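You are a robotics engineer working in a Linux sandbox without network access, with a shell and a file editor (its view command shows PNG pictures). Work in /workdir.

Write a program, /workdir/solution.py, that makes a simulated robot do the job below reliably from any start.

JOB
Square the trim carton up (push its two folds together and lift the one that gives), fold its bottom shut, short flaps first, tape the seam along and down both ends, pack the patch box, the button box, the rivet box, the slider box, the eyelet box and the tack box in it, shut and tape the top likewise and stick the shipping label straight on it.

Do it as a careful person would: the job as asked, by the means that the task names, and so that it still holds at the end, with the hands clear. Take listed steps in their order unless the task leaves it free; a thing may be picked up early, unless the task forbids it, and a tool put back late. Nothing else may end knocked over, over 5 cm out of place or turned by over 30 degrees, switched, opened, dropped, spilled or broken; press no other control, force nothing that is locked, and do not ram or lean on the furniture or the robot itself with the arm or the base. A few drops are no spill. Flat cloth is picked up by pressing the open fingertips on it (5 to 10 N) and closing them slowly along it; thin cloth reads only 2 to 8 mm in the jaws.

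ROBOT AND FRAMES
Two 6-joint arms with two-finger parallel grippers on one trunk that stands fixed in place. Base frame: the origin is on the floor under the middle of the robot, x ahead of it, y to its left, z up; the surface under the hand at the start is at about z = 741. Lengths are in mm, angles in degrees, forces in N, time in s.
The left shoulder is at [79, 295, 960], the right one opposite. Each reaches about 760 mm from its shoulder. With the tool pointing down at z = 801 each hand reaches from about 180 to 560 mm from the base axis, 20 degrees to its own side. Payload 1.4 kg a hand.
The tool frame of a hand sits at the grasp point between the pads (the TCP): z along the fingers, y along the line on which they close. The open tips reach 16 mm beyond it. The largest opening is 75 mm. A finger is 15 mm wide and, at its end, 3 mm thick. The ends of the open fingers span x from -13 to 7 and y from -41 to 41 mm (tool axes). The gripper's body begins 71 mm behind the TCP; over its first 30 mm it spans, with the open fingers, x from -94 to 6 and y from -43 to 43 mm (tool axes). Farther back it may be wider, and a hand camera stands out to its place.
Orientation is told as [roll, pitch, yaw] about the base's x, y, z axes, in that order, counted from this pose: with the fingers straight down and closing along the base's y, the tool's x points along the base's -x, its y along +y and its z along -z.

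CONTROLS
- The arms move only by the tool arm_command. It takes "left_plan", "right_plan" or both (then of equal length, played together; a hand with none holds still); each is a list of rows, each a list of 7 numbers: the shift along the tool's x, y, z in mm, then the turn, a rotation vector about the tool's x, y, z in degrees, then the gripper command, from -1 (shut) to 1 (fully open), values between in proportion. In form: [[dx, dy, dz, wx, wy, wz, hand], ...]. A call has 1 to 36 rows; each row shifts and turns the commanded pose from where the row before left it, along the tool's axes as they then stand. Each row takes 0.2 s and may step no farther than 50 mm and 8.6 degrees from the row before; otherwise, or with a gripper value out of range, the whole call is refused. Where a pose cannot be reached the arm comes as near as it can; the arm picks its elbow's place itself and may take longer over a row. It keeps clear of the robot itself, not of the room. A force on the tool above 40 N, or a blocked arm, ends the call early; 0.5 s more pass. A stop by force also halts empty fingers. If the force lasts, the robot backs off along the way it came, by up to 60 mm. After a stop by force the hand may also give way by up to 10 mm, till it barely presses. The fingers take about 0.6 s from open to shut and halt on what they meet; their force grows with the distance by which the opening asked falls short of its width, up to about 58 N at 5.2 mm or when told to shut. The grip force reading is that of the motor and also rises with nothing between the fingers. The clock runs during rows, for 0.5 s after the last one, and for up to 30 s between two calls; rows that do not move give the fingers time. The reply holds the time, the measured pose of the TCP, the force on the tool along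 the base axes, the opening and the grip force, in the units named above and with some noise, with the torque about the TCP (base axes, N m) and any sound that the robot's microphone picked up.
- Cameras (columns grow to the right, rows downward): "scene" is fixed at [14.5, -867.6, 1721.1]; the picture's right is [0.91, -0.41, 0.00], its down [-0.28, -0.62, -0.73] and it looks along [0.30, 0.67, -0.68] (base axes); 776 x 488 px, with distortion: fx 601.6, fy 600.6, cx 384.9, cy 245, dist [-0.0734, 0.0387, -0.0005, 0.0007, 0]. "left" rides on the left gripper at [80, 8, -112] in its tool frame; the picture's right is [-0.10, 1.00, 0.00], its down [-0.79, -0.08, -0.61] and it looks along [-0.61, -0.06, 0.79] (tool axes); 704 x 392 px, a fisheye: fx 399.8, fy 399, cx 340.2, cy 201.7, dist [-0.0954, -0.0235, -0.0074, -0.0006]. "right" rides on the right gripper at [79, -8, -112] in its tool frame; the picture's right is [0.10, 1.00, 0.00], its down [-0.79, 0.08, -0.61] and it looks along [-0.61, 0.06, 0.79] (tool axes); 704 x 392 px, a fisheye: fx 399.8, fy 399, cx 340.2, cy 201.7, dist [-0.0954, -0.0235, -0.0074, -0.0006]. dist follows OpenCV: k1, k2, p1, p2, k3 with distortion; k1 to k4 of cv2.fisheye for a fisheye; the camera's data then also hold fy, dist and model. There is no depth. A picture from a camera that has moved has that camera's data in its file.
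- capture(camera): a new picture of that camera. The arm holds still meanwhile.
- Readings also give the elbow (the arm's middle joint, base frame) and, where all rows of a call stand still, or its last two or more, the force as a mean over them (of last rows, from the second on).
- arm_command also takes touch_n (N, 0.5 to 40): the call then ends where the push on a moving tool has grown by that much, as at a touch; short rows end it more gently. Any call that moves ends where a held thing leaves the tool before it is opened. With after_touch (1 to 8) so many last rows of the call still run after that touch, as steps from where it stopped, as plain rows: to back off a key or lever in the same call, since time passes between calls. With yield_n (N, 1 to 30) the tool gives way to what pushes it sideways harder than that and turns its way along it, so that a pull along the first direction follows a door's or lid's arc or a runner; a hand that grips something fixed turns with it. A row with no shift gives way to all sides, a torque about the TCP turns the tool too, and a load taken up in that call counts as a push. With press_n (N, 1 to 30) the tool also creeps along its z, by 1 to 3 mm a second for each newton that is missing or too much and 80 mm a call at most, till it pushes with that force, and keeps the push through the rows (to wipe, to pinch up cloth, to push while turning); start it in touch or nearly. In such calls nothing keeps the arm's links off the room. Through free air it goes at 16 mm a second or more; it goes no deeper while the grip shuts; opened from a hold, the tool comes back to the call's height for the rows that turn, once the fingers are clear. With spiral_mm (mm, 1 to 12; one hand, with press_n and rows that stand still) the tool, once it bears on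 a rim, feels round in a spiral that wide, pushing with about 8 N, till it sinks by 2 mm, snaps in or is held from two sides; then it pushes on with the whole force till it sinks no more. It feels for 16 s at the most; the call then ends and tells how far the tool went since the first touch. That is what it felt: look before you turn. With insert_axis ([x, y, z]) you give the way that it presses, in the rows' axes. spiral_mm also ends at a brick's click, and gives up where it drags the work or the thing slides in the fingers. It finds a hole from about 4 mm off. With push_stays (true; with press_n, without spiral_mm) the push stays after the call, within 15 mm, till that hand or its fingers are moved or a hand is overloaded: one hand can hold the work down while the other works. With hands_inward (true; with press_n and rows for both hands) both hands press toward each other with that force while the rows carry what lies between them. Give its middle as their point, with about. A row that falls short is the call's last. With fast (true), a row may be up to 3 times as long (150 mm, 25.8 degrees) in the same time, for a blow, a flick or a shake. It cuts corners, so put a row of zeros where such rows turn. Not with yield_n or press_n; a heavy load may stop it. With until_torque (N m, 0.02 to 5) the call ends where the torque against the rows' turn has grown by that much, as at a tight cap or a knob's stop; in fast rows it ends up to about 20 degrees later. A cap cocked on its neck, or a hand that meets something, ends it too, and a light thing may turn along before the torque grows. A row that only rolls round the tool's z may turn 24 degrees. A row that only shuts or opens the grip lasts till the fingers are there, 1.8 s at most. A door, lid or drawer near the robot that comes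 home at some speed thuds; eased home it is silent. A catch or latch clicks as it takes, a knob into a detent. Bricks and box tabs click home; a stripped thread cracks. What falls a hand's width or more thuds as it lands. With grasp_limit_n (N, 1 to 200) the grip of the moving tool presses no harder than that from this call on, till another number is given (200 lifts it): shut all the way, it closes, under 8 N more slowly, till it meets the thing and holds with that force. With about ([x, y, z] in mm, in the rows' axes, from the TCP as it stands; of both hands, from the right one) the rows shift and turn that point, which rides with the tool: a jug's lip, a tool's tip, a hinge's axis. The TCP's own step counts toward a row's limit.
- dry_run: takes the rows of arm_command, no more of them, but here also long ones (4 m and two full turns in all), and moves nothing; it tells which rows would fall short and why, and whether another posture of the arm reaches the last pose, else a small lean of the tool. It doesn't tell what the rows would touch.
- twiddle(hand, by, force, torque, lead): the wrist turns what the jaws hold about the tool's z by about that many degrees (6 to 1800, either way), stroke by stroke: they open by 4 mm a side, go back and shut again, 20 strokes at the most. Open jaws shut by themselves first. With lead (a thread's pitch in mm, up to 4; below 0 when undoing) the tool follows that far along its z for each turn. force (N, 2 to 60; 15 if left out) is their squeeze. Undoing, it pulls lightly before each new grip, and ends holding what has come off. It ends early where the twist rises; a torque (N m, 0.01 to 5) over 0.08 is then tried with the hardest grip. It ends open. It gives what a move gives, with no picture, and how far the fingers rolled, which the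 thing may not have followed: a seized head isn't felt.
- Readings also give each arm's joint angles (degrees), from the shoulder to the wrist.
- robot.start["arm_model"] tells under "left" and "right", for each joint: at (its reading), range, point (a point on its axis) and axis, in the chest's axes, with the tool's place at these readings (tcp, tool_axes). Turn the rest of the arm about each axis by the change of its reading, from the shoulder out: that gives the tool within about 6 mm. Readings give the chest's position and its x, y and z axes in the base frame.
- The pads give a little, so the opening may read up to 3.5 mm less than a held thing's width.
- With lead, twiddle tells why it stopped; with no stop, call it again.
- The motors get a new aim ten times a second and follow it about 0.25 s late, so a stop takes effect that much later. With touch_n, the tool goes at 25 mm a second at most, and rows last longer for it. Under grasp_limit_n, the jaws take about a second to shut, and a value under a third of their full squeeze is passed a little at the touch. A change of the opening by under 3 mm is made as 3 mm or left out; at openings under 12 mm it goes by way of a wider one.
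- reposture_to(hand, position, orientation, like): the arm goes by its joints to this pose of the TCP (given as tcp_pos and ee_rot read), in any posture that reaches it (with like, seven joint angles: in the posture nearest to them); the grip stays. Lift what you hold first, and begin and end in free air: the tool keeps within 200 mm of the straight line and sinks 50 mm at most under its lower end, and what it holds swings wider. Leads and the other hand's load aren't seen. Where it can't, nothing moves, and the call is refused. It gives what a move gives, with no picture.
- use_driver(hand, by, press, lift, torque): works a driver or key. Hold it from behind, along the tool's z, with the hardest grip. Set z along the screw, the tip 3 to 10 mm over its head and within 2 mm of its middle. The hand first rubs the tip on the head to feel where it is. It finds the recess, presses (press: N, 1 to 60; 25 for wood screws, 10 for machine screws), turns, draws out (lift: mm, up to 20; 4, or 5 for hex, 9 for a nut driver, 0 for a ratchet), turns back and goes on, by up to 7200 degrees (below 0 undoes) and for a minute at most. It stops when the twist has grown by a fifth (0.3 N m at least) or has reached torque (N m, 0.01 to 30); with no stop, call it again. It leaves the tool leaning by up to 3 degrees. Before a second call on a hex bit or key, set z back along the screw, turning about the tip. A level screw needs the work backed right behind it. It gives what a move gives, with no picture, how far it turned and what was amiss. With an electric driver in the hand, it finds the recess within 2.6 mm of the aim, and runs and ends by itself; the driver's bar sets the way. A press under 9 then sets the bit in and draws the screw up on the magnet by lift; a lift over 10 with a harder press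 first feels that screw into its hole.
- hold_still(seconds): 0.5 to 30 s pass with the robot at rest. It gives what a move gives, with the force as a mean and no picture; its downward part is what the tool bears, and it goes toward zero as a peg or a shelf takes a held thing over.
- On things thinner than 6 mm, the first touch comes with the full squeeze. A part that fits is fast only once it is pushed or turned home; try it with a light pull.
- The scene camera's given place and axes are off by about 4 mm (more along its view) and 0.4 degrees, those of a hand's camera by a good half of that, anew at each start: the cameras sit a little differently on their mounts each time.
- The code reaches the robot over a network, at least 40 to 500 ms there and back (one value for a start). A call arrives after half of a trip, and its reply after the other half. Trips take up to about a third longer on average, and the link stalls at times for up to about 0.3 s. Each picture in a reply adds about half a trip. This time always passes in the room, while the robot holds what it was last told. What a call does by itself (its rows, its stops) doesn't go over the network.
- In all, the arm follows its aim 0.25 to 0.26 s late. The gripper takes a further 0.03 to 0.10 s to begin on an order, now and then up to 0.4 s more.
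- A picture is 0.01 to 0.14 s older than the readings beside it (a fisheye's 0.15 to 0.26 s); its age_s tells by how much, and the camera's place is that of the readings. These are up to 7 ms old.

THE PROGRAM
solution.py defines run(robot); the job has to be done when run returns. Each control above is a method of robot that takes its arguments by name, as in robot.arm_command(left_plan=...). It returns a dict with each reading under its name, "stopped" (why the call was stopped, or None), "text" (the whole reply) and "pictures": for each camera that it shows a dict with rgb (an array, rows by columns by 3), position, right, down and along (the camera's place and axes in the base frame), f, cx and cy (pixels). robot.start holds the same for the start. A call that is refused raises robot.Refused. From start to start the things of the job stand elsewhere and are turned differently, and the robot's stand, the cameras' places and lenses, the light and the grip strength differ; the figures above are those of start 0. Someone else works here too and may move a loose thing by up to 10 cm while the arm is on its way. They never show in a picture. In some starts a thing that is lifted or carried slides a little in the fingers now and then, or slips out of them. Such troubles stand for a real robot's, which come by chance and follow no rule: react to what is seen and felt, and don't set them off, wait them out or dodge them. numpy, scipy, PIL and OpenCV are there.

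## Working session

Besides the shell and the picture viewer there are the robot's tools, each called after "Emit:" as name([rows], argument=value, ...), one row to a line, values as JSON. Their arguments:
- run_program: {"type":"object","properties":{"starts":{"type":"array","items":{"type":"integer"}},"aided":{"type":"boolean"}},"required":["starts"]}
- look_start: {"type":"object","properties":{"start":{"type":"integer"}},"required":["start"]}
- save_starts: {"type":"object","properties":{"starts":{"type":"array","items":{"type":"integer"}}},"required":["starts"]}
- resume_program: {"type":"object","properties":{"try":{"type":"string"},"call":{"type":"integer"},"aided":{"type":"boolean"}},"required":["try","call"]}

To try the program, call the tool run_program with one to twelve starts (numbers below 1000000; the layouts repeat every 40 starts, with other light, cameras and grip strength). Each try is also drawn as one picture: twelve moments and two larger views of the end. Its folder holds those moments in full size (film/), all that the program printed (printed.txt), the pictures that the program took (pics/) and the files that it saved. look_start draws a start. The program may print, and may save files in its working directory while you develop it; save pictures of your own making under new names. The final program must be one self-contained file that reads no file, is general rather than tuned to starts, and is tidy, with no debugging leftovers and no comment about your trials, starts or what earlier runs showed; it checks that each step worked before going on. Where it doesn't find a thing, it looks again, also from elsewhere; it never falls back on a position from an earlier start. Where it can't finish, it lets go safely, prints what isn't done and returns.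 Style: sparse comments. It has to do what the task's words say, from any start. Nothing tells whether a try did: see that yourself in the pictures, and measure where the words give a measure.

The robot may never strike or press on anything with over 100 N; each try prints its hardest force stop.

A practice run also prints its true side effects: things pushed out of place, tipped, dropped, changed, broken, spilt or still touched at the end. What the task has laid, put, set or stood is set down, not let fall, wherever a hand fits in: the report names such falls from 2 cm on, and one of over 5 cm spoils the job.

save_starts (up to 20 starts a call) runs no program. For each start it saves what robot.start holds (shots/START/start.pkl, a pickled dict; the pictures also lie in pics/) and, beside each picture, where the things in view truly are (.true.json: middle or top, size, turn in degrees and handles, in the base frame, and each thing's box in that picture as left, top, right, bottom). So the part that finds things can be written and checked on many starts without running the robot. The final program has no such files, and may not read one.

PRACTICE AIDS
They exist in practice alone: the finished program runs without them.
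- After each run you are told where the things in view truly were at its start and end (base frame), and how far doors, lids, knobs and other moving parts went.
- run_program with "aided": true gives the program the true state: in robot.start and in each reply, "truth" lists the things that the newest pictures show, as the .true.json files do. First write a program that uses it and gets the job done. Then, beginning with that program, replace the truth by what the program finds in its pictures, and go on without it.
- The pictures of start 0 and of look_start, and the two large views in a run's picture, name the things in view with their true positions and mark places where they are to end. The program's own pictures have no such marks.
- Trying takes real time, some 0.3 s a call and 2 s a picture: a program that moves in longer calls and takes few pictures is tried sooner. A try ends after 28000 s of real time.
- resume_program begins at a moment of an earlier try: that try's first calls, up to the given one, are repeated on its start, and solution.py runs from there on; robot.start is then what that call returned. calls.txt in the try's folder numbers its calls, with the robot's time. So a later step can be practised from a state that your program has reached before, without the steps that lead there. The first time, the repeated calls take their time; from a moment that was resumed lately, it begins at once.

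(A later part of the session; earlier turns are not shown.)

View /workdir/tmp/m.png

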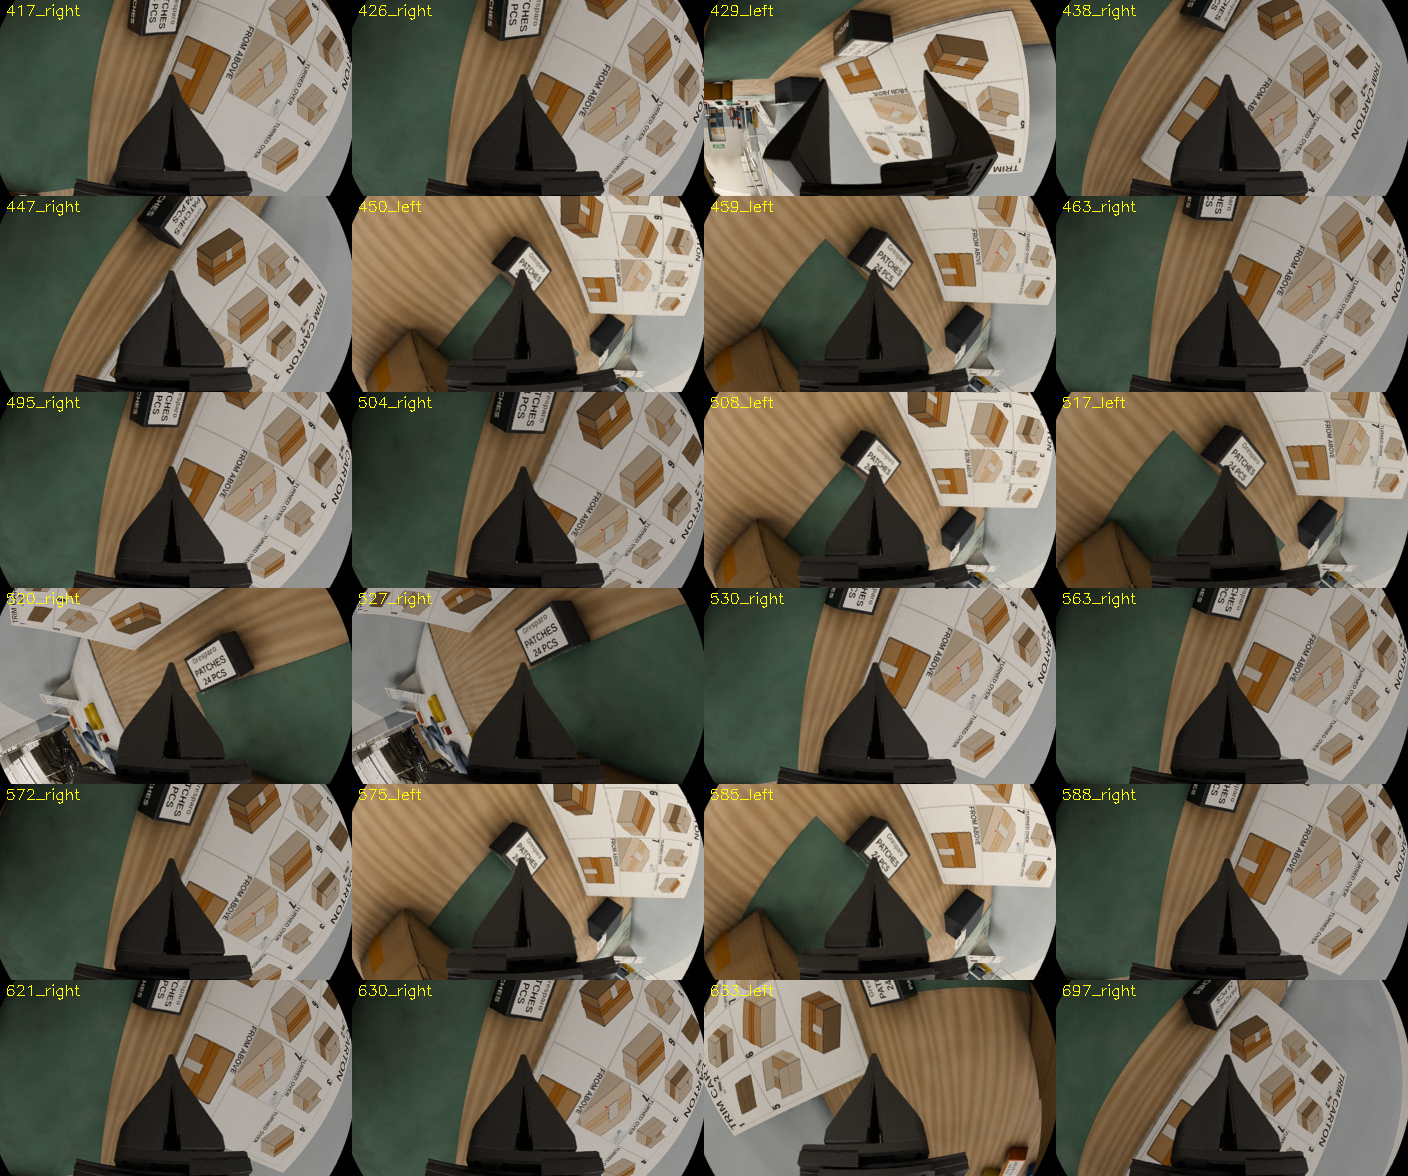

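```bash
cd /workdir && cat t1.py t4.py; sed -i 's/play(job, *2, *2)/play(job, 0, 1)/' t4.py; S=3 NOMOCK=1 python3 mk.py t4.py; sed -n '/^def box_grip/,/^def gun_grip/p' src/e_grips.py
```

```text
def run(robot):
    job = mkjob(robot)
    if play(job, 0): inspect(job)
def run(robot):
    job = mkjob(robot)
    play(job, 2, 2)
def box_grip(box, axis, flip, lean=0, twist=0, off=0):
    """The jaws close along the box's length (axis 0) or width (axis 1)."""
    centre, R, half = box
    along = np.cross(R[:, 2], R[:, axis] * flip)
    side = turn(R[:, 2], twist) @ along
    H = axes(-R[:, 2] * cos(lean) - side * sin(lean), side)
    return centre + R[:, 2] * (half[2] - 9) + along * off - H @ PAD, H


def box_roll(box, flip, lean):
    """A grip, then its way, that rolls a tipped box over its far edge onto a broad side; and where the box ends."""
    centre, R, half = box
    (p, H), side = box_grip(box, 0, flip, lean), np.cross(EZ, R[:, 0] * flip)
    edge = centre - side * half[1] - EZ * half[2]
    way = [(edge + EZ * angle / 20 + T @ (p - edge), T @ H) for angle in (0, 21, 42, 62) for T in [turn(np.cross(side, EZ), angle)]]
    flat = block(edge - side * half[2] + EZ * half[1], half[[0, 2, 1]], R)
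    return way, flat if half[0] > half[2] else block(flat[0], half[[2, 0, 1]], R @ rz(90))


def slanted(lean, spin):
    return rz(spin) @ turn(EX, lean) @ R_DOWN


def depth_behind(way, R):
    """How far below a box's top the shut fingertips get behind it, before the tapering fingers meet its edge."""
    edges = np.array([(x, y, -1) for x in (0, -0.93) for y in (0.31, -0.31)]) @ R.T
    return 9 / max((edges @ way / edges[:, 2]).max(), 0.55)


def box_nudge(box, way, R, far=0):
    """The pose with the shut fingertips behind a box, or far on from there; then the way off it."""
    corner = max((R @ V(x, y, 16) for x in (7, -13) for y in (3, -3)), key=way.__matmul__)
    tip = box[0] + way * (far - np.abs(way @ box[1]) @ box[2] - 9 - (corner - R @ TIP) @ way) + EZ * (box[2][2] - depth_behind(way, R))
    pose = tip - R @ TIP, R
    return [pose, raised(pose, 35), back(raised(pose, 35), 60)]


def approach(pose, by=85, lift=50):
    return [pose, back(pose, by), raised(pose, lift)]


def holding(held, centre, R):
    """The hand's pose that brings a thing, given in the hand's frame, to a place."""
    H = R @ held[1].T
    return centre - H @ held[0], H


def in_hand(hand, centre, R):
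    return hand[1].T @ (centre - hand[0]), hand[1].T @ R


def gun_grip(gun, flip):
```

Emit:
run_program(starts=[230,270,310,350,231], aided=true)

```text
start 230: the program ran to its end; ended at 431 s after 217 calls; force stops 0; side effects: none; picture: runs/128_start230/film.png
truly, at the start (base frame, mm): trim carton middle [416.0, -107.0, 743.0], turned -70.0 degrees; patch box middle [690.0, -46.0, 758.0], turned -79.0 degrees; trim carton inside top [374.0, -122.0, 829.0], turned -70.0 degrees; button box middle [390.0, 143.0, 757.0], turned -90.0 degrees; rivet box middle [477.0, 295.0, 755.0], turned 166.0 degrees; slider box middle [369.0, 308.0, 755.0], turned -66.0 degrees; eyelet box middle [656.0, 125.0, 754.0], turned 133.0 degrees; tack box middle [568.0, 176.0, 754.0], turned 164.0 degrees; shipping label middle [685.0, -409.0, 815.0], turned -102.0 degrees; trim carton front bottom flap middle [328.0, -138.0, 743.0], turned to 0.0 degrees (shut 90.0, open 0.0); trim carton left bottom flap middle [319.0, -104.0, 750.0], turned to 0.0 degrees (shut 90.0, open 0.0); trim carton back bottom flap middle [385.0, -298.0, 753.0], turned to 0.0 degrees (shut 90.0, open 0.0); trim carton left wall middle [404.0, -74.0, 750.0], turned to 2.0 degrees (shut 90.0, open 0.0); trim carton back wall middle [473.0, -267.0, 753.0], turned to 178.0 degrees (shut 90.0, open 0.0); trim carton right bottom flap middle [400.0, -330.0, 746.0], turned to -0.0 degrees (shut 90.0, open 0.0); trim carton right wall middle [485.0, -300.0, 746.0], turned to 2.0 degrees (shut 90.0, open 0.0)
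truly, at the end (base frame, mm): trim carton middle [395.0, -36.0, 743.0], turned -88.0 degrees; patch box middle [551.0, 282.0, 758.0], turned -106.0 degrees; button box middle [409.0, 401.0, 757.0], turned -74.0 degrees; rivet box middle [491.0, 342.0, 755.0], turned 90.0 degrees; slider box middle [369.0, 308.0, 755.0], turned -66.0 degrees; eyelet box middle [328.0, 385.0, 754.0], turned 135.0 degrees; tack box middle [532.0, 423.0, 754.0], turned 120.0 degrees; shipping label middle [685.0, -409.0, 815.0], turned -102.0 degrees; trim carton left top flap middle [484.0, 2.0, 750.0], turned to 0.0 degrees (shut 90.0, open 0.0); trim carton front top flap middle [489.0, -33.0, 743.0], turned to 0.0 degrees (shut 90.0, open 0.0); trim carton left wall middle [394.0, -1.0, 750.0], turned to 2.0 degrees (shut 90.0, open 0.0); red tape gun middle [548.0, -578.0, 769.0], turned -1.0 degrees; carton leaflet middle [850.0, -30.0, 873.0], turned -93.0 degrees
truly, parts that move: trim carton front bottom flap turns from 90 (shut) to 0 (open) degrees: 0 at the start, 0 to 0 on the way, 0 at the end; trim carton left bottom flap turns from 90 (shut) to 0 (open) degrees: 0 at the start, 0 to 0 on the way, 0 at the end; trim carton back bottom flap turns from 90 (shut) to 0 (open) degrees: 0 at the start, 0 to 0 on the way, 0 at the end; trim carton left wall turns from 90 (shut) to 0 (open) degrees: 2 at the start, 2 to 2 on the way, 2 at the end; trim carton back wall turns from 90 (shut) to 0 (open) degrees: 178 at the start, 178 to 178 on the way, 178 at the end; trim carton right bottom flap turns from 90 (shut) to 0 (open) degrees: -0 at the start, -0 to -0 on the way, -0 at the end; trim carton right wall turns from 90 (shut) to 0 (open) degrees: 2 at the start, 2 to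 2 on the way, 2 at the end; trim carton left top flap turns from 90 (shut) to 0 (open) degrees: 0 at the start, 0 to 0 on the way, 0 at the end

start 270: the program ran to its end; ended at 312 s after 152 calls; force stops 0; side effects: none; picture: runs/128_start270/film.png
truly, at the start (base frame, mm): trim carton middle [416.0, -107.0, 743.0], turned -70.0 degrees; patch box middle [690.0, -46.0, 758.0], turned -79.0 degrees; trim carton inside top [374.0, -122.0, 829.0], turned -70.0 degrees; button box middle [390.0, 143.0, 757.0], turned -90.0 degrees; rivet box middle [477.0, 295.0, 755.0], turned 166.0 degrees; slider box middle [369.0, 308.0, 755.0], turned -66.0 degrees; eyelet box middle [656.0, 125.0, 754.0], turned 133.0 degrees; tack box middle [568.0, 176.0, 754.0], turned 164.0 degrees; shipping label middle [685.0, -409.0, 815.0], turned -102.0 degrees; trim carton left bottom flap middle [319.0, -104.0, 750.0], turned to 0.0 degrees (shut 90.0, open 0.0); trim carton front bottom flap middle [328.0, -138.0, 743.0], turned to 0.0 degrees (shut 90.0, open 0.0); trim carton left wall middle [404.0, -74.0, 750.0], turned to 2.0 degrees (shut 90.0, open 0.0); trim carton back bottom flap middle [385.0, -298.0, 753.0], turned to 0.0 degrees (shut 90.0, open 0.0); trim carton back wall middle [473.0, -267.0, 753.0], turned to 178.0 degrees (shut 90.0, open 0.0); trim carton left top flap middle [489.0, -43.0, 750.0], turned to 0.0 degrees (shut 90.0, open 0.0); trim carton right bottom flap middle [400.0, -330.0, 746.0], turned to -0.0 degrees (shut 90.0, open 0.0)
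truly, at the end (base frame, mm): trim carton middle [396.0, -34.0, 743.0], turned -88.0 degrees; patch box middle [553.0, 280.0, 758.0], turned -105.0 degrees; trim carton inside top [351.0, -36.0, 829.0], turned -88.0 degrees; button box middle [410.0, 400.0, 757.0], turned -76.0 degrees; rivet box middle [490.0, 341.0, 755.0], turned 90.0 degrees; slider box middle [369.0, 308.0, 755.0], turned -66.0 degrees; eyelet box middle [328.0, 422.0, 754.0], turned 135.0 degrees; tack box middle [531.0, 420.0, 754.0], turned 120.0 degrees; shipping label middle [685.0, -409.0, 815.0], turned -102.0 degrees; trim carton left top flap middle [484.0, 5.0, 750.0], turned to 0.0 degrees (shut 90.0, open 0.0); trim carton front top flap middle [490.0, -30.0, 743.0], turned to 0.0 degrees (shut 90.0, open 0.0); trim carton left wall middle [394.0, 1.0, 750.0], turned to 2.0 degrees (shut 90.0, open 0.0); trim carton left bottom flap middle [305.0, -3.0, 750.0], turned to 0.0 degrees (shut 90.0, open 0.0); red tape gun middle [548.0, -578.0, 769.0], turned -1.0 degrees; trim carton front bottom flap middle [302.0, -38.0, 743.0], turned to 0.0 degrees (shut 90.0, open 0.0); carton leaflet middle [850.0, -30.0, 873.0], turned -93.0 degrees
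truly, parts that move: trim carton left bottom flap turns from 90 (shut) to 0 (open) degrees: 0 at the start, 0 to 0 on the way, 0 at the end; trim carton front bottom flap turns from 90 (shut) to 0 (open) degrees: 0 at the start, 0 to 0 on the way, 0 at the end; trim carton left wall turns from 90 (shut) to 0 (open) degrees: 2 at the start, 2 to 2 on the way, 2 at the end; trim carton back bottom flap turns from 90 (shut) to 0 (open) degrees: 0 at the start, 0 to 0 on the way, 0 at the end; trim carton back wall turns from 90 (shut) to 0 (open) degrees: 178 at the start, 178 to 178 on the way, 178 at the end; trim carton left top flap turns from 90 (shut) to 0 (open) degrees: 0 at the start, 0 to 0 on the way, 0 at the end; trim carton right bottom flap turns from 90 (shut) to 0 (open) degrees: -0 at the start, -0 to -0 on the way, -0 at the end; trim carton front top flap turns from 90 (shut) to 0 (open) degrees: 0 at the start, 0 to 0 on the way, 0 at the end

start 310: the program ran to its end; ended at 384 s after 195 calls; force stops 0; side effects: none; picture: runs/128_start310/film.png
truly, at the start (base frame, mm): trim carton middle [416.0, -107.0, 743.0], turned -70.0 degrees; patch box middle [690.0, -46.0, 758.0], turned -79.0 degrees; trim carton inside top [374.0, -122.0, 829.0], turned -70.0 degrees; button box middle [390.0, 143.0, 757.0], turned -90.0 degrees; rivet box middle [477.0, 295.0, 755.0], turned 166.0 degrees; slider box middle [369.0, 308.0, 755.0], turned -66.0 degrees; eyelet box middle [656.0, 125.0, 754.0], turned 133.0 degrees; tack box middle [568.0, 176.0, 754.0], turned 164.0 degrees; shipping label middle [685.0, -409.0, 815.0], turned -102.0 degrees; trim carton left bottom flap middle [319.0, -104.0, 750.0], turned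 to 0.0 degrees (shut 90.0, open 0.0); trim carton front bottom flap middle [328.0, -138.0, 743.0], turned to 0.0 degrees (shut 90.0, open 0.0); trim carton left wall middle [404.0, -74.0, 750.0], turned to 2.0 degrees (shut 90.0, open 0.0); trim carton back bottom flap middle [385.0, -298.0, 753.0], turned to 0.0 degrees (shut 90.0, open 0.0); trim carton back wall middle [473.0, -267.0, 753.0], turned to 178.0 degrees (shut 90.0, open 0.0); trim carton left top flap middle [489.0, -43.0, 750.0], turned to 0.0 degrees (shut 90.0, open 0.0); trim carton right bottom flap middle [400.0, -330.0, 746.0], turned to -0.0 degrees (shut 90.0, open 0.0)
truly, at the end (base frame, mm): trim carton middle [396.0, -34.0, 743.0], turned -88.0 degrees; patch box middle [551.0, 281.0, 758.0], turned -105.0 degrees; trim carton inside top [352.0, -35.0, 829.0], turned -88.0 degrees; button box middle [408.0, 400.0, 757.0], turned -75.0 degrees; rivet box middle [490.0, 342.0, 755.0], turned 90.0 degrees; slider box middle [369.0, 308.0, 755.0], turned -66.0 degrees; eyelet box middle [328.0, 383.0, 754.0], turned 120.0 degrees; tack box middle [531.0, 421.0, 754.0], turned 120.0 degrees; shipping label middle [685.0, -409.0, 815.0], turned -102.0 degrees; trim carton left top flap middle [485.0, 4.0, 750.0], turned to 0.0 degrees (shut 90.0, open 0.0); trim carton left wall middle [395.0, 1.0, 750.0], turned to 2.0 degrees (shut 90.0, open 0.0); trim carton front top flap middle [490.0, -31.0, 743.0], turned to 0.0 degrees (shut 90.0, open 0.0); trim carton left bottom flap middle [305.0, -2.0, 750.0], turned to 0.0 degrees (shut 90.0, open 0.0); red tape gun middle [548.0, -578.0, 769.0], turned -1.0 degrees; trim carton front bottom flap middle [302.0, -37.0, 743.0], turned to 0.0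 degrees (shut 90.0, open 0.0); carton leaflet middle [850.0, -30.0, 873.0], turned -93.0 degrees
truly, parts that move: trim carton left bottom flap turns from 90 (shut) to 0 (open) degrees: 0 at the start, 0 to 0 on the way, 0 at the end; trim carton front bottom flap turns from 90 (shut) to 0 (open) degrees: 0 at the start, 0 to 0 on the way, 0 at the end; trim carton left wall turns from 90 (shut) to 0 (open) degrees: 2 at the start, 2 to 2 on the way, 2 at the end; trim carton back bottom flap turns from 90 (shut) to 0 (open) degrees: 0 at the start, 0 to 0 on the way, 0 at the end; trim carton back wall turns from 90 (shut) to 0 (open) degrees: 178 at the start, 178 to 178 on the way, 178 at the end; trim carton left top flap turns from 90 (shut) to 0 (open) degrees: 0 at the start, 0 to 0 on the way, 0 at the end; trim carton right bottom flap turns from 90 (shut) to 0 (open) degrees: -0 at the start, -0 to -0 on the way, -0 at the end; trim carton front top flap turns from 90 (shut) to 0 (open) degrees: 0 at the start, 0 to 0 on the way, 0 at the end

start 350: the program ran to its end; ended at 415 s after 200 calls; force stops 0; side effects: none; picture: runs/128_start350/film.png
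truly, at the start (base frame, mm): trim carton middle [416.0, -107.0, 743.0], turned -70.0 degrees; patch box middle [690.0, -46.0, 758.0], turned -79.0 degrees; trim carton inside top [374.0, -122.0, 829.0], turned -70.0 degrees; button box middle [390.0, 143.0, 757.0], turned -90.0 degrees; rivet box middle [477.0, 295.0, 755.0], turned 166.0 degrees; slider box middle [369.0, 308.0, 755.0], turned -66.0 degrees; eyelet box middle [656.0, 125.0, 754.0], turned 133.0 degrees; tack box middle [568.0, 176.0, 754.0], turned 164.0 degrees; shipping label middle [685.0, -409.0, 815.0], turned -102.0 degrees; trim carton left wall middle [404.0, -74.0, 750.0], turned to 2.0 degrees (shut 90.0, open 0.0); trim carton left bottom flap middle [319.0, -104.0, 750.0], turned to 0.0 degrees (shut 90.0, open 0.0); trim carton back bottom flap middle [385.0, -298.0, 753.0], turned to 0.0 degrees (shut 90.0, open 0.0); trim carton left top flap middle [489.0, -43.0, 750.0], turned to 0.0 degrees (shut 90.0, open 0.0); trim carton front bottom flap middle [328.0, -138.0, 743.0], turned to 0.0 degrees (shut 90.0, open 0.0); trim carton front top flap middle [504.0, -75.0, 743.0], turned to 0.0 degrees (shut 90.0, open 0.0); trim carton back wall middle [473.0, -267.0, 753.0], turned to 178.0 degrees (shut 90.0, open 0.0)
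truly, at the end (base frame, mm): trim carton middle [397.0, -33.0, 743.0], turned -87.0 degrees; patch box middle [546.0, 280.0, 758.0], turned -77.0 degrees; button box middle [471.0, 322.0, 757.0], turned -89.0 degrees; rivet box middle [410.0, 401.0, 755.0], turned 149.0 degrees; slider box middle [369.0, 308.0, 755.0], turned -66.0 degrees; eyelet box middle [325.0, 422.0, 754.0], turned 150.0 degrees; tack box middle [509.0, 421.0, 754.0], turned 120.0 degrees; shipping label middle [685.0, -409.0, 815.0], turned -102.0 degrees; trim carton left top flap middle [485.0, 6.0, 750.0], turned to 0.0 degrees (shut 90.0, open 0.0); trim carton left wall middle [395.0, 2.0, 750.0], turned to 2.0 degrees (shut 90.0, open 0.0); trim carton front top flap middle [491.0, -29.0, 743.0], turned to 0.0 degrees (shut 90.0, open 0.0); trim carton left bottom flap middle [305.0, -2.0, 750.0], turned to 0.0 degrees (shut 90.0, open 0.0); trim carton front bottom flap middle [303.0, -37.0, 743.0], turned to 0.0 degrees (shut 90.0, open 0.0); red tape gun middle [548.0, -578.0, 769.0], turned -1.0 degrees; carton leaflet middle [850.0, -30.0, 873.0], turned -93.0 degrees
truly, parts that move: trim carton left wall turns from 90 (shut) to 0 (open) degrees: 2 at the start, 2 to 2 on the way, 2 at the end; trim carton left bottom flap turns from 90 (shut) to 0 (open) degrees: 0 at the start, 0 to 0 on the way, 0 at the end; trim carton back bottom flap turns from 90 (shut) to 0 (open) degrees: 0 at the start, 0 to 0 on the way, 0 at the end; trim carton left top flap turns from 90 (shut) to 0 (open) degrees: 0 at the start, 0 to 0 on the way, 0 at the end; trim carton front bottom flap turns from 90 (shut) to 0 (open) degrees: 0 at the start, 0 to 0 on the way, 0 at the end; trim carton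 front top flap turns from 90 (shut) to 0 (open) degrees: 0 at the start, 0 to 0 on the way, 0 at the end; trim carton back wall turns from 90 (shut) to 0 (open) degrees: 178 at the start, 178 to 178 on the way, 178 at the end; trim carton back top flap turns from 90 (shut) to 0 (open) degrees: 0 at the start, 0 to 0 on the way, 0 at the end

start 231: the program ran to its end; ended at 200 s after 103 calls; force stops 0; side effects: none; picture: runs/128_start231/film.png
truly, at the start (base frame, mm): trim carton middle [521.0, -119.0, 743.0], turned -94.0 degrees; patch box middle [496.0, 110.0, 758.0], turned 171.0 degrees; trim carton inside top [477.0, -116.0, 829.0], turned -94.0 degrees; button box middle [629.0, 94.0, 757.0], turned 53.0 degrees; rivet box middle [365.0, 122.0, 755.0], turned -84.0 degrees; slider box middle [581.0, 261.0, 755.0], turned -51.0 degrees; eyelet box middle [724.0, 194.0, 754.0], turned -103.0 degrees; tack box middle [465.0, 274.0, 754.0], turned -113.0 degrees; shipping label middle [550.0, -509.0, 815.0], turned -86.0 degrees; trim carton front bottom flap middle [427.0, -113.0, 743.0], turned to 0.0 degrees (shut 90.0, open 0.0); trim carton left bottom flap middle [434.0, -78.0, 750.0], turned to 0.0 degrees (shut 90.0, open 0.0); trim carton back bottom flap middle [416.0, -282.0, 753.0], turned to 0.0 degrees (shut 90.0, open 0.0); trim carton left wall middle [523.0, -84.0, 750.0], turned to 2.0 degrees (shut 90.0, open 0.0); trim carton right bottom flap middle [417.0, -318.0, 746.0], turned to -0.0 degrees (shut 90.0, open 0.0); trim carton back wall middle [509.0, -289.0, 753.0], turned to 178.0 degrees (shut 90.0, open 0.0); trim carton right wall middle [507.0, -324.0, 746.0], turned to 2.0 degrees (shut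 90.0, open 0.0)
truly, at the end (base frame, mm): trim carton middle [402.0, -21.0, 743.0], turned -90.0 degrees; patch box middle [493.0, 305.0, 758.0], turned 90.0 degrees; trim carton inside top [357.0, -21.0, 829.0], turned -90.0 degrees; button box middle [350.0, 383.0, 757.0], turned -28.0 degrees; rivet box middle [436.0, 382.0, 755.0], turned 0.0 degrees; slider box middle [581.0, 261.0, 755.0], turned -51.0 degrees; eyelet box middle [724.0, 194.0, 754.0], turned -103.0 degrees; tack box middle [370.0, 301.0, 754.0], turned 165.0 degrees; shipping label middle [550.0, -509.0, 815.0], turned -86.0 degrees; trim carton back bottom flap middle [308.0, -191.0, 753.0], turned to 0.0 degrees (shut 90.0, open 0.0); trim carton right bottom flap middle [312.0, -226.0, 746.0], turned to -0.0 degrees (shut 90.0, open 0.0); trim carton back wall middle [402.0, -191.0, 753.0], turned to 178.0 degrees (shut 90.0, open 0.0); trim carton left bottom flap middle [312.0, 14.0, 749.0], turned to 0.3 degrees (shut 90.0, open 0.0); trim carton front bottom flap middle [308.0, -21.0, 743.0], turned to 0.0 degrees (shut 90.0, open 0.0); trim carton right wall middle [402.0, -226.0, 746.0], turned to 2.0 degrees (shut 90.0, open 0.0); trim carton left wall middle [402.0, 14.0, 750.0], turned to 2.0 degrees (shut 90.0, open 0.0)
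truly, parts that move: trim carton front bottom flap turns from 90 (shut) to 0 (open) degrees: 0 at the start, 0 to 0 on the way, 0 at the end; trim carton left bottom flap turns from 90 (shut) to 0 (open) degrees: 0 at the start, 0 to 0.3 on the way, 0.3 at the end; trim carton back bottom flap turns from 90 (shut) to 0 (open) degrees: 0 at the start, 0 to 0 on the way, 0 at the end; trim carton left wall turns from 90 (shut) to 0 (open) degrees: 2 at the start, 2 to 2 on the way, 2 at the end; trim carton right bottom flap turns from 90 (shut) to 0 (open) degrees: -0 at the start, -0 to -0 on the way, -0 at the end; trim carton back wall turns from 90 (shut) to 0 (open) degrees: 178 at the start, 178 to 178 on the way, 178 at the end; trim carton right wall turns from 90 (shut) to 0 (open) degrees: 2 at the start, 2 to 2 on the way, 2 at the end; trim carton left top flap turns from 90 (shut) to 0 (open) degrees: 0 at the start, 0 to 0 on the way, 0 at the end
```

```bash
cd /workdir; for s in 230 270 310 350; do echo "-- $s"; grep -E "patch|TROUBLE|nudge|==|leaflet" runs/128_start$s/log.txt | cut -c1-150; done
```

```text
-- 230
#30 leaflet 742,-22,741 -4
#30 patch box found 679,-48,759 101 h36 e 1,11,1 -0.2 tilt 0 sup 16,16,357
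     patch box 679,-48,759 101 h36 e 1,11,1 -0.2 tilt 0 sup 36,0,459
== 0 look the table over: call 30, t=46 (real 114)
#42 TROUBLE a held thing slipped out of the fingers make_room:2272>clear_work_area:2266>shift_one:2245>travel:517>play:399
#119 shift patch box right (0, 1, 42, 0, np.float64(0.0)) from [678.8 -47.5] to [430. 220.]
#122 patch box 693,-43,752 103 h36 e 2,-3,-6 1.7 tilt 0 sup 42,50,54
#122 TROUBLE the patch box lies otherwise than planned for make_room:2272>clear_work_area:2266>shift_one:2244>pick:2104>grasp:2092
#140 nudge left 64,-37,-67 depth 16 from [692.8 -42.9] by 7,-29,0 room 18
#143 patch box 693,-48,751 101 h36 e -3,-2,-7 0.4 tilt 0 sup 29,76,61
#152 patch box 705,-72,749 108 h36 e -1,-2,-9 -0.0 tilt 0 sup 30,79,57
#152 nudge right 72,19,-67 depth 16 from [705.1 -71.6] by -19,57,0 room 27
#155 patch box NONE sup 32,84,25 32,84,25
#155 TROUBLE the patch box is not where it was make_room:2274>clear_work_area:2266>free:2257>nudge:2179>see_box:2056
#173 search patch box
#173 patch box found 694,-61,759 109 h36 e 13,5,1 1.0 tilt 0 sup 34,26,64
#173 shift patch box right (0, 1, 42, 0, np.float64(13.0)) from [694.  -60.7] to [430. 220.]
#176 patch box 705,-70,750 109 h36 e 1,-2,-8 1.1 tilt 0 sup 42,54,54
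#180 patch box 707,-71,750 108 h36 e -1,-4,-8 -0.1 tilt 0 sup 37,56,39
#183 grasped patch box (0, 1, 42, 0, np.float64(13.0)) w 66.7
#189 patch box 429,220,755 125 h36 e 1,-6,-3 -0.3 tilt 0 sup 40,48,54
#189 shift patch box left (1, -1, 0, 0, np.float64(0.0)) from [429.3 220. ] to [550. 280.]
#192 patch box 426,215,753 125 h36 e -1,-1,-5 -0.3 tilt 0 sup 31,98,49
#196 patch box 380,189,762 126 h36 e 1,-4,4 1.2 tilt 0 sup 18,48,46
#196 TROUBLE the patch box lies otherwise than planned for make_room:2272>clear_work_area:2266>shift_one:2244>pick:2104>grasp:2092
#201 shift patch box left (1, -1, 0, 0, np.float64(0.0)) from [379.9 188.8] to [550. 280.]
#204 patch box 378,185,753 125 h36 e -1,-1,-5 -0.3 tilt 0 sup 30,98,49
#208 patch box 378,185,755 124 h36 e -1,-1,-3 -0.5 tilt 0 sup 35,95,50
#211 grasped patch box (1, -1, 0, 0, np.float64(0.0)) w 49.0
#217 patch box 552,280,752 74 h36 e -2,-2,-6 0.0 tilt 0 sup 28,86,49
== 1 make room for the carton: call 217, t=431 (real 318)
-- 270
#30 leaflet 744,-20,741 -4
#30 patch box found 679,-46,759 107 h36 e 4,11,1 5.7 tilt 0 sup 14,18,369
     patch box 679,-46,759 107 h36 e 4,11,1 5.7 tilt 0 sup 36,0,456
== 0 look the table over: call 30, t=49 (real 120)
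#89 shift patch box right (0, 1, 42, 0, np.float64(0.0)) from [678.7 -45.5] to [430. 220.]
#92 patch box 691,-46,750 101 h36 e 0,-1,-8 -0.1 tilt 0 sup 40,55,54
#92 TROUBLE the patch box lies otherwise than planned for make_room:2272>clear_work_area:2266>shift_one:2244>pick:2104>grasp:2092
#110 nudge left 64,-37,-67 depth 16 from [691.5 -45.9] by 6,-29,0 room 17
#113 patch box 693,-48,751 101 h36 e -3,-2,-7 -0.1 tilt 0 sup 29,81,62
#122 patch box 702,-73,750 109 h36 e -1,0,-8 0.6 tilt 0 sup 31,89,51
#122 shift patch box right (0, 1, 42, 0, np.float64(13.0)) from [702.4 -72.5] to [430. 220.]
#125 patch box 703,-71,751 108 h36 e 0,-1,-7 -0.3 tilt 0 sup 39,59,54
#129 patch box 708,-71,750 109 h36 e -1,-6,-8 1.2 tilt 0 sup 36,58,42
#132 grasped patch box (0, 1, 42, 0, np.float64(13.0)) w 67.2
#138 patch box 429,222,757 120 h36 e 0,-3,-1 0.0 tilt 0 sup 37,61,54
#138 shift patch box left (1, -1, 0, 0, np.float64(0.0)) from [429.2 221.8] to [550. 280.]
#141 patch box 428,219,753 120 h36 e -2,-1,-5 0.0 tilt 0 sup 30,97,49
#143 patch box 428,219,755 120 h36 e -1,-1,-3 0.0 tilt 0 sup 35,97,49
#146 grasped patch box (1, -1, 0, 0, np.float64(0.0)) w 49.4
#152 patch box 554,278,753 75 h36 e -1,-1,-5 0.0 tilt 0 sup 29,89,49
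== 1 make room for the carton: call 152, t=312 (real 218)
-- 310
#30 leaflet 740,-20,741 -4
#30 patch box found 677,-47,759 102 h36 e 2,13,1 1.5 tilt 0 sup 14,9,357
     patch box 677,-47,759 102 h36 e 2,13,1 1.5 tilt 0 sup 37,0,459
== 0 look the table over: call 30, t=46 (real 125)
#77 TROUBLE the eyelet box is not where it was make_room:2272>clear_work_area:2266>shift_one:2244>pick:2104>grasp:2084>see_box:2056
#112 shift patch box right (0, 1, 42, 0, np.float64(0.0)) from [676.8 -47. ] to [430. 220.]
#115 patch box 693,-46,749 101 h36 e 0,-3,-9 -0.4 tilt 0 sup 43,40,54
#115 TROUBLE the patch box lies otherwise than planned for make_room:2272>clear_work_area:2266>shift_one:2244>pick:2104>grasp:2092
#133 nudge left 64,-37,-67 depth 16 from [693.3 -45.7] by 6,-29,0 room 17
#136 patch box 692,-47,748 101 h36 e -2,-2,-10 0.2 tilt 0 sup 24,65,61
#145 patch box 703,-71,749 111 h36 e -2,0,-9 0.2 tilt 0 sup 34,76,51
#145 shift patch box right (0, 1, 42, 0, np.float64(13.0)) from [703.4 -70.7] to [430. 220.]
#148 patch box 706,-68,749 112 h36 e 0,-4,-9 1.0 tilt 0 sup 42,43,54
#151 patch box 708,-67,749 111 h36 e 0,-5,-9 0.3 tilt 0 sup 37,49,40
#154 grasped patch box (0, 1, 42, 0, np.float64(13.0)) w 67.1
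#160 patch box NONE sup 40,10,54 40,10,54
#160 TROUBLE the patch box is not where it was make_room:2274>clear_work_area:2266>free:2257>shift_one:2247>leave_box:2114>see_box:2056
#180 search patch box
#180 patch box found 426,220,759 119 h36 e 0,2,1 -1.7 tilt 0 sup 36,22,184
#180 shift patch box left (1, -1, 0, 0, np.float64(0.0)) from [426.5 219.7] to [550. 280.]
#182 patch box 430,220,753 121 h36 e -2,-1,-5 -0.3 tilt 0 sup 31,91,49
#186 patch box 430,221,755 121 h36 e -1,-1,-3 -0.3 tilt 0 sup 37,95,50
#189 grasped patch box (1, -1, 0, 0, np.float64(0.0)) w 49.1
#195 patch box 552,279,752 75 h36 e -1,-2,-6 0.5 tilt 0 sup 30,81,49
== 1 make room for the carton: call 195, t=384 (real 288)
-- 350
#30 leaflet 740,-18,741 -4
#45 search patch box sup 2,64,171 2,64,171
#45 patch box found 677,-48,759 101 h36 e 0,13,1 -0.2 tilt 0 sup 13,18,356
     patch box 677,-48,759 101 h36 e 0,13,1 -0.2 tilt 0 sup 36,0,451
== 0 look the table over: call 45, t=108 (real 148)
#51 TROUBLE the button box is not where it was make_room:2272>clear_work_area:2266>shift_one:2244>pick:2104>grasp:2084>see_box_again:2072>see_box:2056
#127 shift patch box right (0, 1, 42, 0, np.float64(0.0)) from [677.  -48.5] to [430. 220.]
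#130 patch box 691,-46,750 102 h36 e 0,-1,-8 1.4 tilt 0 sup 42,53,54
#134 patch box 695,-44,750 103 h36 e 0,-5,-8 2.1 tilt 0 sup 42,63,40
#134 TROUBLE the patch box lies otherwise than planned for make_room:2272>clear_work_area:2266>shift_one:2244>pick:2104>grasp:2092
#152 nudge right 55,15,-82 depth 16 from [694.8 -44.4] by -14,58,0 room 15
#155 patch box 692,-48,750 102 h36 e -3,-1,-8 0.6 tilt 0 sup 28,89,27
#164 patch box 681,12,749 104 h36 e -2,-2,-9 0.3 tilt 0 sup 29,86,30
#164 nudge right 72,19,-67 depth 16 from [680.8  12.1] by -15,58,0 room 20
#166 patch box 680,12,751 105 h36 e -2,-1,-7 0.5 tilt 0 sup 29,89,28
#175 patch box 675,74,750 98 h36 e -1,-4,-8 1.0 tilt 0 sup 31,85,28
#175 nudge left 87,0,-50 depth 15 from [674.7  73.8] by -4,30,0 room 29
#178 patch box 673,73,749 98 h36 e -1,-2,-9 1.0 tilt 0 sup 27,75,34
#186 patch box 676,99,748 89 h36 e -3,-4,-10 0.8 tilt 0 sup 23,69,39
#186 shift patch box left (0, 1, 42, 0, np.float64(0.0)) from [676.3  99.2] to [550. 280.]
#188 patch box 675,102,750 88 h36 e 0,-3,-8 0.4 tilt 0 sup 35,54,54
#191 patch box 676,103,750 89 h36 e 1,-4,-8 1.1 tilt 0 sup 38,53,39
#194 grasped patch box (0, 1, 42, 0, np.float64(0.0)) w 67.1
#200 patch box 547,279,753 103 h36 e -1,-1,-5 -0.3 tilt 0 sup 33,49,54
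== 1 make room for the carton: call 200, t=415 (real 254)
```

```bash
cd /workdir && export OMP_NUM_THREADS=1; sed -n '/^def faces/,/^def in_carton/p' src/d_see.py; cat > tmp/r2.py <<'EOF'
from st import *
run='128_start230'
k,vs,a=load(glob.glob('/workdir/runs/%s/see_*survey.pkl'%run)[0])
pics=sorted(glob.glob('/workdir/runs/126_start230/pics/*.png'))[3:23]
job=jobat(run,30); 
for v,p in zip(vs,pics):
    im=cv2.imread(p)[...,::-1].copy(); print('%.1f'%np.abs(im.astype(int)-v.rgb).mean(),end=' '); v.rgb=im
job.boxes={}; job.carton=None
for name in reversed(BOXES):
    job.look_for_box(name,vs); b=job.boxes[name]; print(name,I(b[0]),heading(b[1][:,0]),b[2])
EOF
cd tmp; python3 r2.py
```

```text
def faces(box):
    centre, R, half = box
    return [block(centre + R[:, i] * half[i] * way, np.roll(half, 2 - i) * V(1, 1, 0), np.roll(R, 2 - i, 1)) for i in range(3) for way in (1, -1)]


class Shape:
    """What a thing should look like: points on its edges, points of a known paint, and the sheets that hide them."""

    def __init__(self, centre, R, spacing, sheets=(), source=None):
        self.centre, self.R, self.spacing, self.sheets, self.source = V(*centre), R, spacing, list(sheets), source
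        self.rows = np.zeros((0, 8))

    def row(self, length):
        n = max(1, round(length / self.spacing))
        return (np.arange(n) + 0.5) / n * 2 - 1

    def dots(self, points, paint, weight=1.0, along=(0, 0, 0)):
        """Points of a paint, or with none, points on an edge that runs along."""
        rows = np.column_stack([points, np.broadcast_to(along, points.shape), np.tile([LAYER.get(paint, -1), weight], (len(points), 1))])
        self.rows = np.vstack([self.rows, rows])

    def outline(self, sheet, weight=1.0, paint=None):
        centre, R, half = sheet
        for i, way in itertools.product((0, 1), (1, -1)):
            self.dots(centre + R[:, i] * half[i] * way + np.outer(self.row(2 * half[1 - i]), R[:, 1 - i] * half[1 - i]), paint, weight, R[:, 1 - i])

    def fill(self, sheet, paint, weight=1.0, wider=1.5):
        centre, R, half = sheet
        grid = np.array(list(itertools.product(*(self.row(2 * h / wider) * h for h in half[:2]))))
        self.dots(centre + grid @ R[:, :2].T, paint, weight)

    def moved(self, shift, angle):
        T, centre = rz(angle), self.centre + shift
        out = Shape(centre, T @ self.R, self.spacing, [(centre + T @ (c - self.centre), T @ R, half) for c, R, half in self.sheets], self.source)
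        out.rows = np.column_stack([centre + (self.rows[:, :3] - self.centre) @ T.T, self.rows[:, 3:6] @ T.T, self.rows[:, 6:]])
        return out

    def probes(self, view):
        """The points that a picture can show, with the map to look each up in, and its weight."""
        rows = self.rows[~hidden(view.p, self.rows[:, :3], self.sheets)] if self.sheets else self.rows
        uv = view.project(rows[:, :3])
        du, dv = (view.project(rows[:, :3] + rows[:, 3:6]) - uv).T
        edge, angle, weights = rows[:, 6] < 0, np.arctan2(dv, du), rows[:, 7].copy()
        # Points that crowd in the picture, as on edges that fall on each other, count as one.
        places = np.column_stack([uv / 10, np.cos(2 * angle) * 2 * edge, np.sin(2 * angle) * 2 * edge])
        for layer in np.unique(rows[:, 6]):
            alike = rows[:, 6] == layer
            weights[alike] /= np.maximum(1 - cdist(places[alike], places[alike]), 0).sum(1)
        return rows[:, :3], np.where(edge, np.round(angle / math.pi * BINS) % BINS, rows[:, 6]), weights

    def scores(self, views, level=1, shifts=((0, 0, 0),), turns=(0,)):
        """The evidence for the shape, turned about the upright (rows) and shifted (columns)."""
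        total = np.zeros((len(turns), len(shifts)))
        for view in views:
            points, layers, weights = self.probes(view)
            moves = np.float32(shifts @ view.R)[:, None]
            for k, angle in enumerate(turns if len(points) else ()):
                local = np.float32(((points - self.centre) @ rz(angle).T + self.centre - view.p) @ view.R)
                total[k] += evidence(view, level, local + moves, layers) @ weights
        return total

    def support(self, views):
        """The mean evidence for the edges in sight, that for the paints, and the share of all points that is in sight."""
        rows = [(evidence(view, 1, ((points - view.p) @ view.R)[None], layers)[0], layers >= BINS, weights,
                 evidence(view, 1, ((points - view.p) @ view.R)[None], LAYER["any"])[0] > 0.5)
                for view in views for points, layers, weights in [self.probes(view)]]
        found, paint, weights, seen = map(np.concatenate, zip(*rows))
        return *(found[k] @ weights[k] / (np.abs(weights[k]).sum() + 1e-9) for k in (seen & ~paint, seen & paint)), seen.sum() / len(self.rows)

    def settled(self, views, steps):
        """The score and the shape after small level moves toward more evidence; steps of over 2 mm go by the coarse maps."""
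        shape, radius = self, np.linalg.norm(self.rows[:, :2] - self.centre[:2], axis=1).mean()
        for step in steps:
            shifts, turns = square(2, 1) * step, np.arange(-2, 3) * step * 45 / radius
            scores = shape.scores(views, int(step <= 2), shifts, turns)
            i, j = np.unravel_index(scores.argmax(), scores.shape)
            shape = shape.moved(shifts[j], turns[i])
        return scores.max(), shape


def square(reach, step):
    steps = np.arange(-(reach // step), reach // step + 1) * step
    return np.array([(x, y, 0) for x in steps for y in steps], float)


def best(pairs):
    return max(pairs, key=lambda pair: pair[0])[1]


def locate(shapes, views, shifts, turns, count=6, steps=(2.5, 1.5, 0.7)):
    """Of several shapes, the one that fits best, moved to where it does."""
    peaks = []
    for shape in shapes:
        scores = shape.scores(views, 0, shifts, turns)
        top = scores.max(0)
        for _ in range(count):
            k = top.argmax()
            peaks.append((top[k], shape, shifts[k], turns[scores[:, k].argmax()]))
            top = np.where(np.linalg.norm(shifts - shifts[k], axis=1) < shape.spacing, -np.inf, top)
    peaks.sort(key=lambda peak: -peak[0])
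    return best(shape.moved(shift, angle).settled(views, steps) for _, shape, shift, angle in peaks[:count])


def close_up(shapes, view, reach, turns):
    """Like locate, in one near picture; the thing's height is left free, as the hand's own may be a little off."""
    ray = unit(shapes[0].centre - view.p)
    shape = locate([shape.moved(ray * far, 0) for shape in shapes for far in (-9, 0, 9)], [view], square(reach, 2.5), turns, 6, (2.1, 1))
    return best(shape.moved(ray * far, 0).settled([view], (1, 0.5)) for far in np.arange(-6, 7, 1.5))


def sure(shape, views, edges, paint, share=0.15):
    """Whether the pictures bear a fitted shape out."""
    found = shape.support(views)
    note("   support %s" % I(V(*found) * 100))
    return found[0] > edges and found[1] > paint and found[2] > share


def showing(views, point, screens=()):
    """The pictures that show a point, the nearest first."""
    views = [view for view in views if evidence(view, 0, ((point - view.p) @ view.R)[None, None], LAYER["any"]) > 0.3]
    return sorted((view for view in views if not screens or not hidden(view.p, point[None], screens)), key=lambda view: norm(view.p - point))


# ---------------------------------------------------------------- seeing the carton

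def tape_band(carton, way=1, length=LONG):
    return block(carton.centre + carton.end * way * (HINGE[0] + 1.2), (length, 24, 0), carton.R)


def carton_shape(carton, spacing=8):
    panels = carton.panels()
    shape = Shape(carton.centre, carton.R, spacing, panels, carton)
    for k, panel in enumerate(panels):
        outward = unit(panel[0] - carton.centre) * (k < 4 or carton.flaps[k - 4] > 80)
        shape.fill((panel[0] + outward * 2, *panel[1:]), "card", 1, 3)
        if k < 4 or carton.flaps[[0, 2] if k < 8 else [4, 6]].min() < 85:
            shape.outline(panel)
    for way, k in ((1, 0), (-1, 4)):
        if carton.flaps[[k, k + 2]].min() >= 85:
            shape.outline(tape_band(carton, way))
            shape.outline(block(carton.centre + carton.end * way * HINGE[0], (LONG, SHORT, 0), carton.R))
    return shape


def carton_of(shape, shear=None, flaps=None):
    old = shape.source
    return Carton(shape.centre, shape.R, old.shear if shear is None else shear, old.flaps if flaps is None else flaps).rested(shape.centre, shape.R)


def fit_carton(views, guess, loose=(), wide=False):
    """The evidence for the carton near a guess (with wide, far from it and tipped over too), and that carton; loose flaps may stand anyhow."""
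    opening_up = abs(guess.end[2]) < 0.5 and guess.flaps.max() < 45
    guesses = [Carton(guess.centre, guess.R, shear, guess.flaps) for shear in ([2, *range(20, 101, 7)] if opening_up else [guess.shear])]
    if wide:
        tipped = [guess.rested(guess.centre, turn(guess.seam, angle) @ guess.R) for angle in (90, -90) if guess.shear > 70]
        guesses = [carton.rested(carton.centre, rz(yaw) @ carton.R) for carton in guesses[::2] + tipped for yaw in range(-80, 81, 20)]
    shapes = [carton_shape(carton.rested(carton.centre, carton.R), 24 if wide else 16) for carton in guesses]
    shape = locate(shapes, views, square(170, 8) if wide else square(50, 5), np.arange(-10, 11, 4 if wide else 2.5), 8, (4, 2.5, 1.5, 0.7)[not wide:])
    shape = carton_shape(carton_of(shape))
    for rough in (True, False):
        for i in loose:
            most = 120 if i % 2 else 90
            angles = np.arange(-9, most + 1, 3) if rough else np.minimum(shape.source.flaps[i] + np.arange(-3, 4), most)
            options = [carton_shape(carton_of(shape, flaps=np.where(np.arange(8) == i, angle, shape.source.flaps))) for angle in angles]
            shape = best((option.scores(views).max() - 0.1 * min(abs(option.source.flaps[i] - guess.flaps[i]), 25), option) for option in options)
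        shears = np.maximum(shape.source.shear + np.arange(-3, 4) * (2 if rough else 0.7), 2) if shape.source.shear > 2 else [2]
        shape = best(carton_shape(carton_of(shape, shear)).settled(views, (2, 1) if rough else (0.5,)) for shear in shears)
    edges, paint, share = shape.support(views)
    note("   support %s" % I(V(edges, paint, share) * 100))
    return (edges - 0.02 * wide) * (paint > -0.3 and share > 0.15), carton_of(shape)


def bare_end(view, carton, out):
    """The share of an end wall's middle that is seen to lack tape, which is richer in colour than the card beside it."""
    points = np.array([[carton.top() + out * (LONG + BOARD) - EZ * down + carton.across * aside for aside in (-42, -12, -5, 5, 12, 42)]
                       for down in (23, 30, 37, 44)])
    rich = hsv(view.sample(points, blur(view.rgb, 1.5)) * view.gain)[1]
    seen = (evidence(view, 1, (points - view.p) @ view.R, LAYER["any"]) > 0.5).all(1)
    note("   support %s" % I(100 * (np.median(rich[:, 1:-1], 1) - rich[:, [0, -1]].min(1)) * seen))
    return (np.median(rich[:, 1:-1], 1) - rich[:, [0, -1]].min(1) < 0.1)[seen].sum() / max(1, seen.sum())


def find_flat_carton(views):
    near = sorted(views, key=lambda view: -len([p for p in square(150, 75) + V(420, -50, TABLE) if showing([view], p)]))[:6]
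    flat = Carton(V(0, 0, 0), lying(0), 2).rested((420, -50), lying(0))
    shapes = [carton_shape(flat, 25).moved(0, yaw) for yaw in range(-48, 49, 16)]
    shape = locate(shapes, near, square(200, 8), (-6, -2, 2, 6), 8, (3, 2))
    shape = carton_shape(carton_of(shape)).settled(views, (1.5, 0.7))[1]
    return carton_of(shape) if sure(shape, views, 0.1, -0.2) else None


# ---------------------------------------------------------------- seeing the other things

def painted(views, paint, spots, radius=0):
    """Roughly the share of the pictures that show a paint on the near side of each spot; steep views count most."""
    found, seen = 0, 0.05
    for view in views:
        away = (spots - view.p) * V(1, 1, 0)
        local = np.float32((spots - view.p - radius * away / (np.linalg.norm(away, axis=-1, keepdims=True) + 30)) @ view.R)
        weight = (view.p[2] - spots[..., 2]) ** 2 / (local * local).sum(-1)
        found += weight * np.maximum(evidence(view, 0, local, LAYER[paint]), 0)
        seen += weight * evidence(view, 0, local, LAYER["any"])
    return np.float32(found / seen)


def level_grid(z, step=5):
    return np.stack(np.broadcast_arrays(np.arange(150, 901, step)[:, None], np.arange(-950, 801, step), z), -1)


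def blobs(views, paint, z, size, table, count=4, radius=0):
    """The likeliest places of a patch of paint, about size across, at a height over the table."""
    spots = level_grid(z)
    share = painted(views, paint, spots, radius)
    heat = (blur(share, size / 18) - 0.8 * blur(share, size / 6)) * table.under(spots, 20)
    peaks = np.argwhere((heat == cv2.dilate(heat, np.ones((7, 7)))) & (heat > 0.02))
    return [spots[i, j] for i, j in sorted(peaks, key=lambda k: -heat[k[0], k[1]])[:count]]


def search(views, spots, fit, screens=(), possible=bool):
    """The best of the shapes that a function fits about some spots; or None."""
    fits = []
    for spot in spots:
        near = showing(views, spot, screens)[:6]
        if near:
            shape = fit(near, spot).settled(near, (1, 0.5))[1]
            edges, paint, share = shape.support(near)
            if possible(shape):
                fits.append(((edges + 0.3 * paint) * min(share / 2 + 0.3, 1), (shape, near)))
    return best(fits)[0] if fits and (sure(*best(fits), 0.08, 0, 0.3) or sure(*best(fits), 0.04, 0.25, 1.5)) else None


def box_shape(name, place, R, paper, spacing=5):
    """R's last column points out of the label, whose paper is only pale in a hand's shade; the long sides bear print."""
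    half = BOXES[name] / 2
    centre = V(*place[:2], TABLE + np.abs(R[2]) @ half)
    sheets, label = faces(block(centre, half, R)), block(centre + R[:, 2] * half[2], half * V(0.88, 0.8, 0), R)
    shape = Shape(centre, R, spacing, sheets)
    for k, sheet in enumerate(sheets):
        shape.outline(sheet, 0.6)
        if k != 4:
            shape.fill(sheet, BOX_PAINT[name], 0.3 if k in (2, 3) else 0.6)
    shape.outline(label)
    shape.fill(label, paper, 0.3)
    shape.outline(block(label[0], half * V(0.94, 0.9, 0), R), 0.3, BOX_PAINT[name])
    return shape


def box_of(name, shape):
    """The block, with its longer level side first, that a fitted box fills."""
    up = np.abs(shape.R[2]).argmax()
    order = [i for i in range(3) if i != up] + [up]
    return block(shape.centre, BOXES[name][order] / 2, rz(heading(shape.R[:, order[0]])))


def box_about(name, tipped, views, spot, paper="white"):
    tilts = (np.eye(3), turn(EX, 180), turn(EX, 90), turn(EX, -90), turn(EY, 90), turn(EY, -90))[:6 if tipped else 1]
    shapes = [shape.moved(0, yaw) for shape in [box_shape(name, spot, R, paper, 8) for R in tilts] for yaw in range(0, 180, 15)]
    shape = locate(shapes, views, square(28, 4), (0,))
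    return box_shape(name, shape.centre, shape.R, paper)


def fit_box(view, name, guess, share=0.25):
    """The box near a guess, however it lies; or None."""
    shape = box_shape(name, *guess[:2], "pale")
    shape = close_up([shape.moved(np.minimum(guess[0] - shape.centre, 0), yaw) for yaw in (-15, 0, 15)], view, 20, (-5, 0, 5))
    if shape.support([view])[1] < 0.7:
        shape = close_up([shape, box_about(name, True, [view], guess[0], "pale")], view, 5, (-2, 0, 2))
    centre, R, half = box_of(name, shape)
    if sure(shape, [view], 0.1, 0.08 if is_tipped((centre, R, half)) else 0.2, share) or sure(shape, [view], 0.03, 0.6, share):
        return centre, R if R[:, 0] @ guess[1][:, 0] > 0 else R @ rz(180), half
    return None


def find_box(views, name, table, others, boxes, tipped):
    """A box anywhere on the table but at the blocks of other things and boxes."""
    def possible(shape):
        return table.holds(shape.centre) and all(norm((shape.centre - box[0])[:2]) > 20 for box in boxes)

    spots = [spot for spot in blobs(views, BOX_PAINT[name], TABLE + 16, 55, table, 16, 30) if distance([spot], others) > 8]
    shape = search(views, spots, partial(box_about, name, tipped), others, possible)
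    return shape and box_of(name, shape)


def in_carton(views, name, carton):
0.0 0.0 3.7 2.4 4.4 4.2 3.7 6.0 7.9 8.5 3.4 1.7 5.4 3.0 3.4 2.6 7.9 2.8 6.9 5.4 tack box 563,176,755 162.5663660970282 [27.5 20.  14. ]
eyelet box 649,126,755 131.2152648100109 [27.5 20.  14. ]
slider box 367,307,756 113.88427265010428 [30. 21. 15.]
rivet box 475,294,756 -13.712956009601244 [30. 21. 15.]
button box 390,142,758 90.53993048602139 [32.5 22.5 17. ]
patch box 678,-50,759 101.5033531250086 [34. 25. 18.]
```

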